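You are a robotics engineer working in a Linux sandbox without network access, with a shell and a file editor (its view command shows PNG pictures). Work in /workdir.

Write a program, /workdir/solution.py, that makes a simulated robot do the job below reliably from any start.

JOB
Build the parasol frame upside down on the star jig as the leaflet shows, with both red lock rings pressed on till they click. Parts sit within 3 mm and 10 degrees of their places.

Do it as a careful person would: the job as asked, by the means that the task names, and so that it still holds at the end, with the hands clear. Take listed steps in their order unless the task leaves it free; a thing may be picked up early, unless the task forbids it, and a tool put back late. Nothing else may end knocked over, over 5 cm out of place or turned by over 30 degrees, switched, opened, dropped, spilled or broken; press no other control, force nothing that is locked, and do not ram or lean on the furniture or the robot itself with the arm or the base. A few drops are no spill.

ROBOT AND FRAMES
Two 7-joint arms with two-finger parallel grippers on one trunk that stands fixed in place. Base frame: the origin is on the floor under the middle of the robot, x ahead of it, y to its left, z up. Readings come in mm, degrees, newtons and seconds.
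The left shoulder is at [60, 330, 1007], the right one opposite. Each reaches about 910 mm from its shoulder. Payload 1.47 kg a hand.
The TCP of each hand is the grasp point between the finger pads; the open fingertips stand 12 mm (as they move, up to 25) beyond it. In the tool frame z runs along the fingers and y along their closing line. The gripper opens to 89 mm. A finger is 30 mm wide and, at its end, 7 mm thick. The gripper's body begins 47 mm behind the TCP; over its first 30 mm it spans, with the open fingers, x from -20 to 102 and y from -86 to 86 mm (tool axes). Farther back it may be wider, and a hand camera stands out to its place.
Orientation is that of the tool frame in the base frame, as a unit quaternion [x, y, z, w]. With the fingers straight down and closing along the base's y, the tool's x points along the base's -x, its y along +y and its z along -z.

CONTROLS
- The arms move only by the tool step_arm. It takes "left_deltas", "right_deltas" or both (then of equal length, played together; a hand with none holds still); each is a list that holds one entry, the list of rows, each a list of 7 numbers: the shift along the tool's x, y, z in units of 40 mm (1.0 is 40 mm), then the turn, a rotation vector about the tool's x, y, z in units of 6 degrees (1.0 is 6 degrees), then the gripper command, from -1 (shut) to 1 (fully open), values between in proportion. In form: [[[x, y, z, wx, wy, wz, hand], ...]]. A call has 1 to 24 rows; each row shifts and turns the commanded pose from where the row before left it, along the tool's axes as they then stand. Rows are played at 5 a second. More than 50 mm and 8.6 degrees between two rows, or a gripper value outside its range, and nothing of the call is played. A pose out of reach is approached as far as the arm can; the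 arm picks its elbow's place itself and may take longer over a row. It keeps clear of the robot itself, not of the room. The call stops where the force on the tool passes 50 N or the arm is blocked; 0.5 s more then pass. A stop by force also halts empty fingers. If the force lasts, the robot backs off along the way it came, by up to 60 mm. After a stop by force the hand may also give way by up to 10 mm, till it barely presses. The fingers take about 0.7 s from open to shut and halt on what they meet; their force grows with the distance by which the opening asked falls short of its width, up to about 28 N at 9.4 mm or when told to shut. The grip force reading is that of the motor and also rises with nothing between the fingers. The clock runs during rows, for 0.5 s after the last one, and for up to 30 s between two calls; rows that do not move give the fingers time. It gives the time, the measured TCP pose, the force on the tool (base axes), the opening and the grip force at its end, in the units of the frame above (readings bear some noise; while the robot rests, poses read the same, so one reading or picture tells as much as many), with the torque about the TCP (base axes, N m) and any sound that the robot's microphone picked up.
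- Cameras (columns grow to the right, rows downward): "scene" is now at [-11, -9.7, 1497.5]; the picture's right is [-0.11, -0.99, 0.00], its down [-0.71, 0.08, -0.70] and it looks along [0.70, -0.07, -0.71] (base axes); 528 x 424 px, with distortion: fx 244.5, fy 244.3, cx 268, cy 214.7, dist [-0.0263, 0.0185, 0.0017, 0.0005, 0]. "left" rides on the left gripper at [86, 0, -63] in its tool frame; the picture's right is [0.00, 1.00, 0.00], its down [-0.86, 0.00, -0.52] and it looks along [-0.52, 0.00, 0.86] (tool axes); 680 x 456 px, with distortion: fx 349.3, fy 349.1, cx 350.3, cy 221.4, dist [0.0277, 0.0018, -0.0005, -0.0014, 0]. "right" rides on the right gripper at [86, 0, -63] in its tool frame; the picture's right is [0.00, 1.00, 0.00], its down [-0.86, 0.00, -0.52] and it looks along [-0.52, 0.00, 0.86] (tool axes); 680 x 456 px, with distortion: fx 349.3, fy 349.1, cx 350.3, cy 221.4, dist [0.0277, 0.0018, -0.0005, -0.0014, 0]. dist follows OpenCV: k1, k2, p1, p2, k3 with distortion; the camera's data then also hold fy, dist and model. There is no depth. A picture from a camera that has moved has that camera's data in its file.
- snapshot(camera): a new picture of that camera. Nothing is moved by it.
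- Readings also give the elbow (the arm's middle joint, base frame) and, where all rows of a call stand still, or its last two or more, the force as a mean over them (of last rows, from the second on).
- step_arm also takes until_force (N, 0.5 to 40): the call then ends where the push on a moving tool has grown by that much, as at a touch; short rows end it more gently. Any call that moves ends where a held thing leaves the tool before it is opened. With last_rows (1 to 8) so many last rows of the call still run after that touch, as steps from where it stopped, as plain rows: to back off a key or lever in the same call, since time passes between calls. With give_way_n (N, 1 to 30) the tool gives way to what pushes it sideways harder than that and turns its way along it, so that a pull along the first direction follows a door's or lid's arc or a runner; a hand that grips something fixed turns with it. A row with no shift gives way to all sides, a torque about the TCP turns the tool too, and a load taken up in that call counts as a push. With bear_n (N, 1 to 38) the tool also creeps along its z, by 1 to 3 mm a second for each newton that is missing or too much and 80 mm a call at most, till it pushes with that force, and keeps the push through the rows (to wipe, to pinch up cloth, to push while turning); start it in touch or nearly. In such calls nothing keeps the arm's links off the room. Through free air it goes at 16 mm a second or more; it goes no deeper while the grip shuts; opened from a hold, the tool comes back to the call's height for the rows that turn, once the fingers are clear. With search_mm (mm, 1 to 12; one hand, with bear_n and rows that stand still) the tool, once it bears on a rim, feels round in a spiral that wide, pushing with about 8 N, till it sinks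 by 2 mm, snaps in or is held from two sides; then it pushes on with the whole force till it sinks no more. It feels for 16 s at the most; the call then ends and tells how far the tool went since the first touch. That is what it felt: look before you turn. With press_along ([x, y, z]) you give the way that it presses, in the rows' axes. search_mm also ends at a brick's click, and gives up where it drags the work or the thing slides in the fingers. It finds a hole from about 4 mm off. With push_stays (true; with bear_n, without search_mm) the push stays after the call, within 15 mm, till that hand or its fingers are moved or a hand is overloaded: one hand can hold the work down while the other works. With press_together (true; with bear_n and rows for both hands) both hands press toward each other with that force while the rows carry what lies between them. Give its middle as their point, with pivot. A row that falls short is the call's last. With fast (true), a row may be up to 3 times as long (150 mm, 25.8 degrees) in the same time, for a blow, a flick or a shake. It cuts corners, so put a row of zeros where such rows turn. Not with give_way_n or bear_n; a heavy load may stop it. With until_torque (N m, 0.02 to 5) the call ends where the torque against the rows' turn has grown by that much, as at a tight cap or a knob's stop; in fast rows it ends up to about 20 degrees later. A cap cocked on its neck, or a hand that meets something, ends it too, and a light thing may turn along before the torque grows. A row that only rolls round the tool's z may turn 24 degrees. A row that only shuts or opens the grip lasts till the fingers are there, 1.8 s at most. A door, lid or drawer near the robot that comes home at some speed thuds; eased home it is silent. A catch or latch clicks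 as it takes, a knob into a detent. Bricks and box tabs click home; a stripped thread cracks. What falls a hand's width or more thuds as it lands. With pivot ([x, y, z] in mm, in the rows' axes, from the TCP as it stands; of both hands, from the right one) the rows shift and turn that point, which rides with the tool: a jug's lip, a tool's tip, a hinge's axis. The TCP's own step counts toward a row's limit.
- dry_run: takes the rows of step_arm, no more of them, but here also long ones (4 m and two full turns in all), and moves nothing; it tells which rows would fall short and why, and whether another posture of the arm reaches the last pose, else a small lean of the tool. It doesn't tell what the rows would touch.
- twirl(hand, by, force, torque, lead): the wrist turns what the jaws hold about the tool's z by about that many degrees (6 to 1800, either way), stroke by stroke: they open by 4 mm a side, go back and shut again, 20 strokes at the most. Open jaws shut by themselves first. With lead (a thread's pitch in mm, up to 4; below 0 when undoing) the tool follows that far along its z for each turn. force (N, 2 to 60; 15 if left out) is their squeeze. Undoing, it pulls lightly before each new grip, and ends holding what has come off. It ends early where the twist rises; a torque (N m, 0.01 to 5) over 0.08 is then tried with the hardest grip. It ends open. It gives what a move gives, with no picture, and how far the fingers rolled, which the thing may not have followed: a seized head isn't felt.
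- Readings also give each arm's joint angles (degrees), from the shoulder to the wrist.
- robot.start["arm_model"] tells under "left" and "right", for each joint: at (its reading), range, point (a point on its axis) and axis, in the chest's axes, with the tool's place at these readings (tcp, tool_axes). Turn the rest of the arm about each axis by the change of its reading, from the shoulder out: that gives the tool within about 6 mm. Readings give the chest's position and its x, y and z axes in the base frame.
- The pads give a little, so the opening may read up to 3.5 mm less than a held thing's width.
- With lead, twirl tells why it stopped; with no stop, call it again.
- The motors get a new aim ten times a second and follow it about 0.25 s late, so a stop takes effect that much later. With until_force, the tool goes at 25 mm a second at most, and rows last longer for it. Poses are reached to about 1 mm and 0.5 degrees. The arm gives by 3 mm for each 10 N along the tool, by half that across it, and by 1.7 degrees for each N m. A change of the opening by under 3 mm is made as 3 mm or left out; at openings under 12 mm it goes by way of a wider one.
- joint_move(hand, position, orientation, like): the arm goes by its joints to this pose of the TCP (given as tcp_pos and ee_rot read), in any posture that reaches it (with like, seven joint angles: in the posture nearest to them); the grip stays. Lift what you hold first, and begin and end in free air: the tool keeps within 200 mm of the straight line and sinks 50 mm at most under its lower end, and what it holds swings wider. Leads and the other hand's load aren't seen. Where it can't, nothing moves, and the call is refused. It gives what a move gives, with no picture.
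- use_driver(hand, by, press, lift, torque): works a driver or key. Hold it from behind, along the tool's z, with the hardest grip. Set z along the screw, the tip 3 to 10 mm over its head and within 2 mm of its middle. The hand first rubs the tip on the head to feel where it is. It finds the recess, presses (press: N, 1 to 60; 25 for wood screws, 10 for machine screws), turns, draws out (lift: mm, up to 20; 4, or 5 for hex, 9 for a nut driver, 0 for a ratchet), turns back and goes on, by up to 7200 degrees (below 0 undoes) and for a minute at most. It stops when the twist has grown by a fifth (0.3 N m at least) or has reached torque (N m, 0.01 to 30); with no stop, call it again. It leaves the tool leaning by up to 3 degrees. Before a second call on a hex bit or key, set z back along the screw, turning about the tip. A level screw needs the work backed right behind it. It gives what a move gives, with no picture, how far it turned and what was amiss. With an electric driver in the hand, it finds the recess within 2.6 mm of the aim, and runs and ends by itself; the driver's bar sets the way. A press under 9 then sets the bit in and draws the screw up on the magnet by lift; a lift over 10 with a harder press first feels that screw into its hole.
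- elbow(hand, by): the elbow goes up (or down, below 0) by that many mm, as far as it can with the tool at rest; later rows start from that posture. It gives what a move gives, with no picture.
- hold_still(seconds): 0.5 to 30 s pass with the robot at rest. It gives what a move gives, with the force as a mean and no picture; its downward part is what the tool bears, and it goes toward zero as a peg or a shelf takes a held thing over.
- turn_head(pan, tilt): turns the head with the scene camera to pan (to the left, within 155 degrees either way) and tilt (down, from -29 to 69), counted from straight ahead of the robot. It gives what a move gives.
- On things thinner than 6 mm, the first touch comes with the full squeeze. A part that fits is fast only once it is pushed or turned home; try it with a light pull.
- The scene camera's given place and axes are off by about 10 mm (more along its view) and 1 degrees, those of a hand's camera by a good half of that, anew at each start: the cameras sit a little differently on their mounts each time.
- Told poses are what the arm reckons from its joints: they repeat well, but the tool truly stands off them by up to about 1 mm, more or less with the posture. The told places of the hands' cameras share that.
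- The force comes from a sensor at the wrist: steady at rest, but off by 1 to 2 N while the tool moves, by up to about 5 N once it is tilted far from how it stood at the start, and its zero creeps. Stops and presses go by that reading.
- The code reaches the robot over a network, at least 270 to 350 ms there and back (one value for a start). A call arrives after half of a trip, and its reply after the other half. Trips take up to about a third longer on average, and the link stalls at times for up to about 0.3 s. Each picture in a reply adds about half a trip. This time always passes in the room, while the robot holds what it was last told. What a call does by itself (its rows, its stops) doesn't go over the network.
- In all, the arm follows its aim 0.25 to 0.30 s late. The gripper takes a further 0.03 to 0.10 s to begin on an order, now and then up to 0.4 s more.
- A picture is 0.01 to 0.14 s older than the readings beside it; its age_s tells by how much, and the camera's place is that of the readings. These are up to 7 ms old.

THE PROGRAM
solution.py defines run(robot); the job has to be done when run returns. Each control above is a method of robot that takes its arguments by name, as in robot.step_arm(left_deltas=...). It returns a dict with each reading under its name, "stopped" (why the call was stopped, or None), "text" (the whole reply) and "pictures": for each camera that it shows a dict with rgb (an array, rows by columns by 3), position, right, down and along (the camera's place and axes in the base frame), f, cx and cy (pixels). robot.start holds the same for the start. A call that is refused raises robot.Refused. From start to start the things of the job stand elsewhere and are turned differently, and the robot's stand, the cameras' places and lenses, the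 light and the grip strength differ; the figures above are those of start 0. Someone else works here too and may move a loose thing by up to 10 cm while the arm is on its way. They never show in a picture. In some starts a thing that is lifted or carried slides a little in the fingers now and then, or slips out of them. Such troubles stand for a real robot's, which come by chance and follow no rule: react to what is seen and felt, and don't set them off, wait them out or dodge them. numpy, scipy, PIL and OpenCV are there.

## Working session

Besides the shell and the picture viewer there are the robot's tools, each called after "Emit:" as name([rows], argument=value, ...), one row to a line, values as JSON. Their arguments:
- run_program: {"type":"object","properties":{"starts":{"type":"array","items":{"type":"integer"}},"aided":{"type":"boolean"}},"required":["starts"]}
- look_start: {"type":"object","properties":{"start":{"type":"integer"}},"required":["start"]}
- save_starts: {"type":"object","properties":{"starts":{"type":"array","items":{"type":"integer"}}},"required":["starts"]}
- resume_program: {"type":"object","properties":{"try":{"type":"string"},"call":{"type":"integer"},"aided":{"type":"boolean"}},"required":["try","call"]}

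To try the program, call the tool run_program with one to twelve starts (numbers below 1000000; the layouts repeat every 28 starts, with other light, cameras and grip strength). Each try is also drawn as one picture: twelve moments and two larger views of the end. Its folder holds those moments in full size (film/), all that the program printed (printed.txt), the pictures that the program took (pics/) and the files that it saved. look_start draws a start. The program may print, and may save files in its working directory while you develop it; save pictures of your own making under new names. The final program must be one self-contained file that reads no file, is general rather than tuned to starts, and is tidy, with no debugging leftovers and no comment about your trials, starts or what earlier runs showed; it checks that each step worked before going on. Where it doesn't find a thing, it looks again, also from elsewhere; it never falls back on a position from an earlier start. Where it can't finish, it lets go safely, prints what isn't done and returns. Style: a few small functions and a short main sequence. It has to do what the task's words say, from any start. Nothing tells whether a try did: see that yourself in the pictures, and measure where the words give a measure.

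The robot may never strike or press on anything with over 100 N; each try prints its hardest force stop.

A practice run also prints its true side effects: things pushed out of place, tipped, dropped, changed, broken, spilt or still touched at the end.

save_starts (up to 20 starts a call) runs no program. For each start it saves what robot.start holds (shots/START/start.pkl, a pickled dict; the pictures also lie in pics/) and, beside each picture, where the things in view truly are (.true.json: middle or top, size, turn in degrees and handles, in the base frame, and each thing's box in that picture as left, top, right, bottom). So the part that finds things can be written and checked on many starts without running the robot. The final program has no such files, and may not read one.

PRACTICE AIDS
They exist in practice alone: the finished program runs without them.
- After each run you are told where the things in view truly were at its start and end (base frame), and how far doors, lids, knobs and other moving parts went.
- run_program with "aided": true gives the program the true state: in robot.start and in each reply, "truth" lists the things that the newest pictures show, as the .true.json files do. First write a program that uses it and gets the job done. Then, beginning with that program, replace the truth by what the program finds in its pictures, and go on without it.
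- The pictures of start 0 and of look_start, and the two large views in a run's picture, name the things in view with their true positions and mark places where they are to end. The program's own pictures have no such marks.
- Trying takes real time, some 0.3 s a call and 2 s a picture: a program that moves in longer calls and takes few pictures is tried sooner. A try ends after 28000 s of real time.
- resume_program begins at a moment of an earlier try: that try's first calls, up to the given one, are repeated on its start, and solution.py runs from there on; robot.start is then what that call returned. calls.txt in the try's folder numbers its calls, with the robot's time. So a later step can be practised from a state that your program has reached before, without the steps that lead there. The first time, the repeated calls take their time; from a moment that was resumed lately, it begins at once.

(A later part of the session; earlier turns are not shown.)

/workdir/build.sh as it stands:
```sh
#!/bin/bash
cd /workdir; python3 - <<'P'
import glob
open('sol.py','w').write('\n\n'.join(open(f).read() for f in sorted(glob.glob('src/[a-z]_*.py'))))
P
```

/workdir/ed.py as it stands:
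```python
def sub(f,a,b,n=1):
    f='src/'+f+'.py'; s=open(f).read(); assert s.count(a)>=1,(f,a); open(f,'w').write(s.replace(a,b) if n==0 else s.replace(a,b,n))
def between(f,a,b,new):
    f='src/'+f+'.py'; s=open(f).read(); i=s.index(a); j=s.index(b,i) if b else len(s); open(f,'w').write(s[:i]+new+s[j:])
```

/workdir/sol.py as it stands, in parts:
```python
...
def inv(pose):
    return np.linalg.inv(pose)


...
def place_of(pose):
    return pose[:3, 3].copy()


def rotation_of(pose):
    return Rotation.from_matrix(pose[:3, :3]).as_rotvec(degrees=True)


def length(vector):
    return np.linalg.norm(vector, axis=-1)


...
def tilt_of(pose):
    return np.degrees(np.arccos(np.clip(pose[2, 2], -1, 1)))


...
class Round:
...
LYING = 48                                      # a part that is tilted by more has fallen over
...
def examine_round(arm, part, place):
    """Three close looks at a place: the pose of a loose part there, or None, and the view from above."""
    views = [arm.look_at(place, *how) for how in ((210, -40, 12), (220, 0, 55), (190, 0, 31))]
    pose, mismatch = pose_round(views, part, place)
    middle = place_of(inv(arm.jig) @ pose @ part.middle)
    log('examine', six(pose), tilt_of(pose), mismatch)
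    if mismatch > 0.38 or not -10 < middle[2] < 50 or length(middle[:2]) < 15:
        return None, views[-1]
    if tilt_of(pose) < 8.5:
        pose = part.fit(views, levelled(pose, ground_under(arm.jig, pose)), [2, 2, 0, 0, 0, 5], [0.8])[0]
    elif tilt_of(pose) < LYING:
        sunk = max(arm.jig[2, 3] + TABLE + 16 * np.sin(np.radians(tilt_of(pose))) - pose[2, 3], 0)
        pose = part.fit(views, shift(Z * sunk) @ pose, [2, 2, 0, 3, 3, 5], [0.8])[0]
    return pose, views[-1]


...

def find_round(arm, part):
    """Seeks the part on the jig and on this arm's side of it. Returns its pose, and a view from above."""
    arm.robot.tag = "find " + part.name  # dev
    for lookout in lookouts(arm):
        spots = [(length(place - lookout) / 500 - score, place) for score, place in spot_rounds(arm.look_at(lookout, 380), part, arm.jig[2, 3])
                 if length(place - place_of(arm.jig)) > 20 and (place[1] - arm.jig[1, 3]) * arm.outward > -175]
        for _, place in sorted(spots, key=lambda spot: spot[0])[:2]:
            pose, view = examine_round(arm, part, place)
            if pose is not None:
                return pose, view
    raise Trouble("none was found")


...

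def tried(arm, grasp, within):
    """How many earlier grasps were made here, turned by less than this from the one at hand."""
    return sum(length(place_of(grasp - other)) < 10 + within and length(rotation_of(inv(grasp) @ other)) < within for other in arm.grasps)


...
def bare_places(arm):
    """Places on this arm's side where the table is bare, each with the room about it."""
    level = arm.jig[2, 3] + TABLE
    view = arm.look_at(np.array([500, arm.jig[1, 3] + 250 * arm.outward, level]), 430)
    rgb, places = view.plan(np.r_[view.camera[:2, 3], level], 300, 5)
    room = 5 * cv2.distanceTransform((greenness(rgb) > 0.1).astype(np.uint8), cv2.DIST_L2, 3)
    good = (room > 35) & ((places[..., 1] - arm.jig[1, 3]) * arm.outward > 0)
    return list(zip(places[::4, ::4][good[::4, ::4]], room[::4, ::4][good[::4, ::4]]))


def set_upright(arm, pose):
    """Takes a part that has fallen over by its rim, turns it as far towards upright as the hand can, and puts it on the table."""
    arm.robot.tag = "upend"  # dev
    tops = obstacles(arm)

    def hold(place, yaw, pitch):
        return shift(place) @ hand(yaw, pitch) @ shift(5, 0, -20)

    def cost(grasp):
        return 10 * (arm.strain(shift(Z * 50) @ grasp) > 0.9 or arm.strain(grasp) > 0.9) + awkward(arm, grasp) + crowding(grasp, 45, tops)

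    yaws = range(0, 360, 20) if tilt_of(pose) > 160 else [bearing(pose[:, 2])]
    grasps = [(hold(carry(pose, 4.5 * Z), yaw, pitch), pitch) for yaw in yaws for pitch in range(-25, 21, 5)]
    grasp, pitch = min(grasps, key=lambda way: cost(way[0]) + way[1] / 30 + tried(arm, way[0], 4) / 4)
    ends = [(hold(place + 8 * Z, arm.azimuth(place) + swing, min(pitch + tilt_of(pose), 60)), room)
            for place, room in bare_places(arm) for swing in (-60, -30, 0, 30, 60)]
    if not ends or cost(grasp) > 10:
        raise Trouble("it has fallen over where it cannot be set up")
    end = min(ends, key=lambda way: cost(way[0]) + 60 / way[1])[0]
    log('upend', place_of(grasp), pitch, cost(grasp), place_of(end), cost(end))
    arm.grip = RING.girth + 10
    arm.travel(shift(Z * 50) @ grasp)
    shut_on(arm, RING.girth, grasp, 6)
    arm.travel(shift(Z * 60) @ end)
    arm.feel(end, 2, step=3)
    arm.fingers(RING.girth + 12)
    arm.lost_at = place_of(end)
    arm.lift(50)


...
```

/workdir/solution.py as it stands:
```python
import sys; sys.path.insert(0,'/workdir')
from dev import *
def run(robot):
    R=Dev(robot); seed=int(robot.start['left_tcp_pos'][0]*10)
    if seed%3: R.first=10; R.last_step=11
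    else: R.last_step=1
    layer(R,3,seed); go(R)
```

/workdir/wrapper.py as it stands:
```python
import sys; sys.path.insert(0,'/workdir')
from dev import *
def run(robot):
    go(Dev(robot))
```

```bash
cd /workdir; for d in runs/050_*; do echo == $d; grep "examine\|TRUE\|TROUBLE\|upend \|^upend\|thud\|RES" $d/log.txt | grep -v "look v" | sed -E "s/step_arm.*(\['.*)/\1/" | cut -c1-140; done
```

```text
== runs/050_start0
examine [ 689.25 -441.07  749.31    0.23   -0.14    3.77] 0.2652029165898797 0.09395296
   TRUE [([688.0, -441.0, 767.0], 123.0, 0, [749.0, 785.0])] [ 689.21 -441.17  767.92]
#38 ['heard: thud, thud']
examine [ 372.25 -604.68  787.85  115.87  -13.17   34.39] 113.69410408125732 0.44065353
   TRUE [([56.0, -169.0, 59.0], 99.0, 110, [31.0, 86.0])] None
examine [ 862.13 -135.29  774.53  -50.08    5.89   31.93] 49.720754754047626 0.5108747
   TRUE [([56.0, -169.0, 59.0], 99.0, 110, [31.0, 86.0])] None
examine [ 858.06 -156.48  799.31  118.75   71.97    0.05] 138.85904731807676 0.49605152
   TRUE [([56.0, -169.0, 59.0], 99.0, 110, [31.0, 86.0])] None
TROUBLE runner none was found
examine [ 375.86 -597.29  740.06   23.15   -9.41    1.3 ] 24.989182646626045 0.39949918
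   TRUE [([56.0, -169.0, 59.0], 99.0, 110, [31.0, 86.0])] None
examine [ 890.99 -276.35  817.84  164.85    3.08  -24.07] 158.70674279551105 0.46879193
   TRUE [([56.0, -169.0, 59.0], 99.0, 110, [31.0, 86.0])] None
TROUBLE runner none was found
examine [ 374.19 -621.73  781.6  -146.13   17.07   -2.12] 147.09631432593676 0.3658939
   TRUE [([56.0, -169.0, 59.0], 99.0, 110, [31.0, 86.0])] [ 375.79 -612.09  766.49]
upend [ 376.72 -606.51  793.84] -25 0.6290086170623843 [ 569.46 -612.15  763.25] 0.03652488034459794
TROUBLE runner the fingers are empty
== runs/050_start1
examine [ 426.84 -469.97  741.17    0.58   -0.65   50.52] 0.8464228190863244 0.09598665
   TRUE [([426.0, -471.0, 758.0], 50.0, 0, [740.0, 776.0])] [ 426.76 -470.18  758.66]
#38 ['heard: thud']
examine [ 434.89 -207.95  756.93 -101.53   47.13   -5.56] 111.868244273004 0.17001341
   TRUE [([442.0, -195.0, 753.0], 84.0, 110, [729.0, 776.0])] [ 443.02 -193.36  750.22]
upend [ 437.63 -203.03  775.82] 10 0.24956388632420112 [ 592.01 -604.4   762.99] 0.008602696523544935
examine [ 620.28 -619.32  758.62   16.04  113.42  -25.03] 113.0488935461765 0.1531379
   TRUE [([633.0, -627.0, 753.0], 2.0, 110, [729.0, 777.0])] [ 634.99 -626.93  751.57]
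upend [ 629.93 -624.31  776.34] -5 0.11396169346453754 [ 671.27 -527.44  762.99] 0.0
examine [ 674.56 -527.01  740.71    0.72   -0.86   34.03] 1.1032767588723762 0.06848858
   TRUE [([674.0, -528.0, 758.0], 154.0, 0, [740.0, 776.0])] [ 674.42 -527.25  758.66]
RES runner [([565.0, -65.0, 826.0], -154.0, 0, [808.0, 844.0])] hubs [-4]
== runs/050_start11
examine [ 435.05 -372.6   741.09    0.19   -0.58   17.74] 0.6102810424921193 0.09557509
   TRUE [([435.0, -373.0, 758.0], -43.0, 0, [740.0, 776.0])] [ 434.91 -372.67  758.66]
#39 ['heard: thud']
examine [ 526.06 -101.01  762.55  -62.45   96.22   27.22] 112.92844932714976 0.12625754
   TRUE [([534.0, -89.0, 759.0], 78.0, 110, [735.0, 783.0])] [535.81 -87.61 755.54]
upend [529.35 -96.49 781.36] 10 2.97574473070465 [ 646.98 -550.56  762.99] 0.0
examine [ 678.79 -561.59  758.52   10.6   112.76  -19.91] 112.32377816495305 0.10225602
   TRUE [([693.0, -568.0, 753.0], 8.0, 110, [729.0, 777.0])] [ 694.38 -567.45  751.69]
upend [ 687.37 -564.81  776.82] 0 0.1733150424421215 [ 785.59 -552.25  762.99] 0.0
examine [ 786.01 -551.39  740.88    0.56   -0.91   32.58] 1.0488334092141505 0.10357074
   TRUE [([786.0, -552.0, 758.0], 153.0, 0, [740.0, 776.0])] [ 785.84 -551.54  758.66]
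RES runner [([577.0, -9.0, 826.0], -172.0, 0, [808.0, 844.0])] hubs [0]
== runs/050_start12
examine [401.78 361.59 740.52   1.14  -1.12  23.13] 1.5865134294304886 0.09409429
   TRUE [([402.0, 360.0, 750.0], -37.0, 0, [740.0, 760.0])] [401.65 361.37 750.74]
#40 ['heard: thud']
examine [563.85  63.87 745.85   0.43   1.71   4.59] 1.759369227282217 0.21649826
   TRUE [([564.0, 64.0, 756.0], 5.0, 0, [746.0, 766.0])] [563.91  63.91 756.34]
#68 ['heard: thud']
examine [ 419.11  168.49  756.5     6.53 -136.53   23.62] 134.48034111701296 0.09409893
   TRUE [([414.0, 165.0, 752.0], 123.0, 134, [732.0, 773.0])] [412.75 165.24 749.5 ]
upend [404.69 161.12 769.36] -25 3.2470544376897625 [601.11 579.39 763.07] 0.01203028728067348
examine [595.35 578.05 741.45   1.35   0.14  44.11] 1.3269327333581409 0.07855873
   TRUE [([596.0, 577.0, 750.0], -76.0, 0, [740.0, 760.0])] [595.42 577.98 750.74]
RES notch [([565.0, 35.0, 770.0], -151.0, 0, [760.0, 780.0])] hubs [-1]
== runs/050_start21
examine [ 639.56 -419.71  740.7     0.31   -0.5    52.11] 0.5649748905015644 0.12662815
   TRUE [([639.0, -420.0, 758.0], 52.0, 0, [740.0, 776.0])] [ 639.52 -419.8   758.5 ]
#38 ['heard: thud']
examine [ 462.67 -128.18  741.56    8.89  -10.14   40.75] 13.1986379611416 0.16528335
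   TRUE [([460.0, -132.0, 759.0], -131.0, 12, [738.0, 781.0])] [ 460.58 -131.96  761.63]
#65 ['heard: thud']
examine [ 458.2  -198.61  758.39 -114.59   18.03   36.34] 112.78216827900255 0.13315473
   TRUE [([453.0, -184.0, 753.0], -154.0, 110, [727.0, 779.0])] [ 452.75 -182.94  751.42]
upend [ 455.78 -191.64  777.  ] 5 0.4495614164849846 [ 608.   -563.93  762.83] 0.011989860184125666
examine [ 608.25 -562.87  740.86    0.73   -0.17  -12.3 ] 0.749431523222895 0.0712
   TRUE [([608.0, -563.0, 758.0], 47.0, 0, [740.0, 776.0])] [ 608.21 -563.    758.5 ]
RES runner [([565.0, -15.0, 826.0], 90.0, 0, [808.0, 844.0])] hubs [0]
== runs/050_start25
examine [450.03 235.99 741.26   0.75  -0.3    0.08] 0.8096973663427287 0.09670212
   TRUE [([451.0, 236.0, 750.0], 180.0, 0, [740.0, 760.0])] [449.97 235.93 749.89]
#38 ['heard: thud']
examine [537.    31.8  745.54   1.21  -1.13  21.39] 1.6479279516355294 0.1058069
   TRUE [([537.0, 31.0, 756.0], -98.0, 0, [746.0, 766.0])] [536.91  31.63 755.49]
TROUBLE notch the fingers met something on their way down
examine [536.94  31.92 745.62   1.11  -0.85  21.33] 1.3951461110360426 0.10183131
   TRUE [([537.0, 31.0, 756.0], -98.0, 0, [746.0, 766.0])] [536.86  31.76 755.49]
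#94 ['heard: thud']
examine [603.03  34.81 745.95   0.53   0.14   5.73] 0.5502315861636788 0.106325656
   TRUE [([604.0, 34.0, 756.0], 126.0, 0, [746.0, 766.0])] [603.07  34.78 755.49]
#127 ['heard: thud']
examine [547.83  -7.09 745.96   1.89  -1.1   43.17] 2.139195537764149 0.10337112
   TRUE [([548.0, -8.0, 756.0], 43.0, 0, [746.0, 766.0])] [547.81  -7.32 755.49]
RES notch [([615.0, -15.0, 770.0], -30.0, 0, [760.0, 780.0])] hubs [0]
== runs/050_start7
examine [451.18 327.34 740.9    1.42   0.73  10.79] 1.595978235519736 0.07241307
   TRUE [([451.0, 327.0, 750.0], -169.0, 0, [740.0, 760.0])] [451.31 327.15 750.9 ]
#40 ['heard: thud']
examine [608.56   2.86 745.55   1.8   -0.39  20.47] 1.836777523984963 0.10293962
   TRUE [([609.0, 2.0, 756.0], -99.0, 0, [746.0, 766.0])] [608.44   2.55 756.5 ]
#67 ['heard: thud']
examine [562.52  19.33 745.22   2.03  -0.78  14.06] 2.163242957026225 0.1023803
   TRUE [([563.0, 19.0, 756.0], 15.0, 0, [746.0, 766.0])] [562.38  18.96 756.5 ]
#94 ['heard: thud']
examine [663.14 107.55 760.82 124.05 -21.56   5.13] 125.82800843947047 0.21892929
   TRUE [([663.0, 99.0, 757.0], -5.0, 90, [738.0, 775.0])] [662.39  99.48 754.96]
upend [662.66 102.48 778.75] 10 2.1643423898120067 [782.53 479.32 763.23] 0.0
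examine [788.06 484.26 741.39   1.31  -0.77  18.81] 1.5181407990821765 0.07987384
   TRUE [([788.0, 484.0, 750.0], 19.0, 0, [740.0, 760.0])] [787.98 484.08 750.9 ]
RES notch [([615.0, -65.0, 770.0], -30.0, 0, [760.0, 780.0])] hubs [0]
== runs/050_start9
examine [ 513.75 -333.46  741.      0.4    -0.15    9.23] 0.4216085244399038 0.08897665
   TRUE [([514.0, -334.0, 758.0], -171.0, 0, [740.0, 776.0])] [ 513.72 -333.6   758.83]
#37 ['heard: thud']
examine [ 514.74 -310.22  758.8   102.14  -46.36    0.22] 112.1708148217169 0.1269977
   TRUE [([508.0, -325.0, 753.0], 167.0, 110, [726.0, 780.0])] [ 507.89 -325.42  752.01]
upend [ 507.69 -325.86  773.12] -25 0.5738850137428387 [ 591.42 -611.43  763.16] 0.0057960098204438955
#67 joint_move right n=0 {'hand': 'right', 'position': [431.1644044216451, -526.5629285758773, 1007.0], 'like': [-27.90500241318051, 0.0, 0.
#68 ['heard: thud']
TROUBLE runner the fingers are empty
examine [ 685.8  -934.4   800.83  162.03  -59.27  -29.8 ] 159.7991622905712 0.24508792
   TRUE [([514.0, -677.0, 13.0], -95.0, 110, [-13.0, 39.0])] [ 679.62 -933.76  783.94]
TROUBLE runner it has fallen over where it cannot be set up
examine [ 685.69 -934.44  801.06  172.18  -33.04  -30.5 ] 160.15903870859438 0.24369526
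   TRUE [([514.0, -677.0, 13.0], -95.0, 110, [-13.0, 39.0])] [ 679.6  -933.92  784.13]
TROUBLE runner it has fallen over where it cannot be set up
```

```bash
cd /workdir && grep -A16 "^upend" runs/050_start9/log.txt | cut -c1-330; echo; grep -A14 "^upend" runs/050_start21/log.txt | cut -c1-200; grep -B6 -A2 "TROUBLE" runs/050_start25/log.txt | cut -c1-200
```

```text
upend [ 507.69 -325.86  773.12] -25 0.5738850137428387 [ 591.42 -611.43  763.16] 0.0057960098204438955
#59 step_arm right n=22  t=161.0 [507.5, -325.9, 924.8] F [-0.3, 0.0, 0.5] w 43.3 gf 0.1 j [37, -7, -45, 134, 26, 47, 89]  
#60 step_arm right n=6  t=163.1 [507.9, -326.1, 822.2] F [0.2, 0.1, 0.5] w 43.3 gf 0.1 j [39, 11, -47, 136, 53, 41, 65]  
#61 step_arm right n=4  t=164.8 [508.0, -325.7, 792.9] F [-0.4, 0.1, 0.7] w 43.3 gf 0.1 j [36, 17, -44, 135, 61, 41, 59]  
#62 step_arm right n=7 {'until_force': 3} t=167.1 [507.9, -325.8, 773.0] F [-0.4, 0.0, 0.6] w 43.3 gf 0.0 j [34, 20, -41, 135, 66, 41, 54]  
#63 step_arm right n=2  t=168.8 [507.9, -325.6, 772.9] F [0.0, 0.0, 0.5] w 32.8 gf 27.4 j [34, 20, -41, 135, 66, 41, 54]  
#64 step_arm right n=24  t=174.6 [592.0, -611.1, 925.7] F [0.4, 0.2, -0.1] w 32.8 gf 27.6 j [127, -21, -150, 138, 13, -38, -18]  
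#65 step_arm right n=1  t=175.8 [591.9, -610.7, 925.5] F [0.3, 0.0, -0.2] w 32.8 gf 27.2 j [127, -21, -150, 138, 13, -38, -18]  
#66 step_arm right n=5  t=177.6 [592.1, -610.7, 995.6] F [0.3, -0.3, -0.4] w 32.8 gf 27.8 j [122, -9, -146, 137, 14, -26, -15]  
REFUSED unwind
#67 joint_move right n=0 {'hand': 'right', 'position': [431.1644044216451, -526.5629285758773, 1007.0], 'like': [-27.90500241318051, 0.0, 0.0, 100.0, 0.0, 70.0, 0.0], 'orientation': [0.970495948583117, -0.24111742737462136, -1.4764184282648723e-17, 5.942573785088944e-17]} t=181.3 [578.7, -575.9, 982.7] F [0.5, 0.3, 0.4] w 0.0 gf
#68 step_arm right n=12  t=185.7 [754.3, -655.2, 1029.5] F [0.5, 0.1, -0.6] w 0.0 gf 21.7 j [135, -56, -149, 91, -7, -60, -21]  ['heard: thud']
TROUBLE runner the fingers are empty
#69 step_arm right n=2  t=187.2 [754.2, -655.1, 1029.6] F [0.3, 0.0, -0.6] w 10.1 gf 0.1 j [135, -56, -149, 91, -7, -60, -21]  
#70 step_arm right n=2  t=188.4 [754.2, -655.2, 1029.6] F [0.3, 0.0, -0.8] w 10.1 gf 0.0 j [135, -56, -149, 91, -7, -60, -21]  
#71 step_arm right n=2  t=190.3 [754.3, -655.1, 1029.6] F [0.3, -0.1, -0.4] w 88.5 gf 0.1 j [135, -56, -149, 91, -7, -60, -21]  
#72 joint_move right n=0 {'hand': 'right', 'position': [627.8952218416069, -80.26732197892944, 995.0], 'like': [23.737556526299713, 0.0, 0.0, 100.0, 0.0, 70.0, 0.0], 'orientation': [0.943029195328372, 0.1981907846227449, 0.2615251416295571, -0.05496316898236432]} t=193.8 [627.1, -79.8, 994.3] F [-0.2, -0.1, 0.6] w 88.5 gf 0.0 j 

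upend [ 455.78 -191.64  777.  ] 5 0.4495614164849846 [ 608.   -563.93  762.83] 0.011989860184125666
#87 step_arm right n=20  t=230.5 [455.9, -192.0, 925.0] F [0.1, 0.2, 0.0] w 43.0 gf 0.1 j [9, -6, 8, 131, 7, 56, -96]  
#88 step_arm right n=6  t=232.5 [455.5, -190.9, 826.7] F [0.0, 0.3, 0.1] w 43.0 gf 0.0 j [9, 4, 8, 138, 7, 38, -97]  
#89 step_arm right n=4  t=234.1 [456.1, -191.2, 796.8] F [0.1, 0.0, 0.1] w 43.0 gf 0.0 j [9, 8, 8, 139, 7, 33, -97]  
#90 step_arm right n=7 {'until_force': 3} t=236.3 [455.5, -191.7, 777.6] F [0.0, 0.2, 0.2] w 43.0 gf 0.0 j [9, 11, 8, 139, 7, 30, -97]  
#91 step_arm right n=2  t=237.8 [455.3, -191.7, 777.4] F [0.1, 0.1, 0.2] w 32.9 gf 21.9 j [9, 11, 8, 139, 7, 30, -97]  
#92 step_arm right n=24  t=243.6 [581.5, -498.8, 924.0] F [0.7, 0.1, 0.4] w 32.9 gf 22.0 j [-52, 7, 28, 126, -129, 1, 102]  
#93 step_arm right n=6  t=245.6 [608.6, -564.0, 924.1] F [0.2, 0.3, 0.1] w 32.9 gf 21.9 j [-75, 19, 51, 121, -159, 14, 146]  
#94 step_arm right n=6  t=247.6 [608.6, -563.6, 821.8] F [0.0, 0.3, 0.1] w 32.9 gf 21.5 j [-74, 36, 50, 124, -166, 30, 141]  
#95 step_arm right n=20 {'until_force': 2} t=252.2 [608.4, -563.8, 769.6] F [0.1, 0.3, 0.6] w 32.9 gf 22.2 j [-71, 44, 46, 123, -171, 36, 141] stopped in row 19 (right hand): the force on the tool cha
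#96 step_arm right n=2  t=253.7 [608.4, -563.8, 769.6] F [-0.1, 0.3, 0.2] w 45.1 gf 0.1 j [-71, 44, 46, 123, -171, 36, 141]  
#97 step_arm right n=6  t=255.7 [608.3, -562.7, 819.7] F [-0.2, 0.0, -0.1] w 45.1 gf 0.1 j [-74, 36, 50, 124, -166, 30, 141]  
#98 step_arm right n=7  t=257.9 [608.6, -562.8, 995.0] F [0.0, 0.2, 0.1] w 88.5 gf 0.0 j [-80, 11, 54, 117, -150, 3, 142]  
#99 joint_move right n=0 {'hand': 'right', 'position': [498.4038546279419, -57.07307409560233, 995.0], 'like': [31.904197185046815, 0.0, 0.0, 100.0, 0.0, 70.0, 0.0], 'orientation': [0.8714075082986934
#100 step_arm right n=5  t=263.6 [497.8, -57.3, 924.9] F [0.3, 0.4, 0.1] w 88.5 gf 0.0 j [24, 1, 8, 153, 1, -24, -1]  
#61 step_arm left n=12  t=156.8 [533.7, 37.0, 924.8] F [-0.7, 0.7, -0.4] w 47.2 gf 0.0 j [-5, 6, 36, 130, 76, 17, -98]  
#62 step_arm left n=6  t=158.9 [533.7, 37.3, 834.2] F [-0.4, 0.5, -0.5] w 47.2 gf 0.0 j [-3, 21, 36, 125, 103, 10, -132]  
#63 look v016 left pre notch
pre [0.03 0.86 0.   0.   0.   0.62] 0.17924514
#64 step_arm left n=4  t=161.1 [533.1, 38.1, 804.6] F [0.0, 0.4, -0.5] w 29.2 gf 0.0 j [0, 26, 33, 123, 112, 10, -143]  
#65 step_arm left n=7 {'until_force': 3} t=162.7 [533.7, 38.0, 800.6] F [1.8, 1.0, -0.4] w 28.8 gf 0.0 j [0, 26, 32, 123, 112, 10, -144] stopped in row 4 (left hand): the force on the tool changed  
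TROUBLE notch the fingers met something on their way down
#66 step_arm left n=2  t=164.2 [533.3, 37.2, 801.4] F [1.9, -1.1, 0.6] w 38.8 gf 0.0 j [0, 26, 32, 123, 112, 10, -143]  
#67 step_arm left n=10  t=167.1 [532.5, 38.6, 925.4] F [0.1, 0.5, -0.3] w 38.8 gf 0.1 j [-4, 6, 35, 130, 76, 17, -98]  
```

```bash
cd /workdir && python3 - <<'P'
from ed import *
sub('c_take','''def find_round(arm, part):
''','''def within(arm, place, least, most):
    """Whether a place lies that far from the post, towards this arm's side."""
    aside = (place[..., 1] - arm.jig[1, 3]) * arm.outward
    return (least < aside) & (aside < most)


def find_round(arm, part):
''')
sub('c_take',"(place[1] - arm.jig[1, 3]) * arm.outward > -175]","within(arm, place, -175, 550)]")
sub('c_take',"good = (room > 35) & ((places[..., 1] - arm.jig[1, 3]) * arm.outward > 0)","good = (room > 35) & within(arm, places, 0, 500)")
sub('c_take',"if mismatch > 0.38 or not","if mismatch > (0.38 if tilt_of(pose) < LYING else 0.3) or not")
sub('c_take',"cost(way[0]) + 60 / way[1])[0]","cost(way[0]) + 60 / way[1] + length(place_of(way[0] - grasp)) / 400)[0]")
sub('c_take','''def tried(arm, grasp, within):''','''def tried(arm, grasp, angle):''')
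sub('c_take','''< 10 + within and length(rotation_of(inv(grasp) @ other)) < within for''','''< 10 + angle and length(rotation_of(inv(grasp) @ other)) < angle for''')
P
./build.sh; cp wrapper.py solution.py; for d in runs/034* runs/040* runs/044*; do echo $d $(grep -c joint_move $d/log.txt) holding $(grep joint_move $d/log.txt | grep -c "gf [12][0-9]\.") refused $(grep -c REFUSED $d/log.txt); done
```

```text
runs/034_start18 4 holding 1 refused 0
runs/034_start23 2 holding 0 refused 0
runs/034_start27 4 holding 2 refused 1
runs/034_start9 7 holding 2 refused 1
runs/040_start30 7 holding 0 refused 0
runs/040_start35 10 holding 3 refused 2
runs/040_start44 11 holding 0 refused 0
runs/040_start45 4 holding 1 refused 1
runs/040_start51 1 holding 0 refused 0
runs/040_start53 1 holding 1 refused 1
runs/044_start53 6 holding 1 refused 0
runs/044_start71 9 holding 2 refused 0
runs/044_start75 3 holding 1 refused 0
runs/044_start76 8 holding 0 refused 0
```

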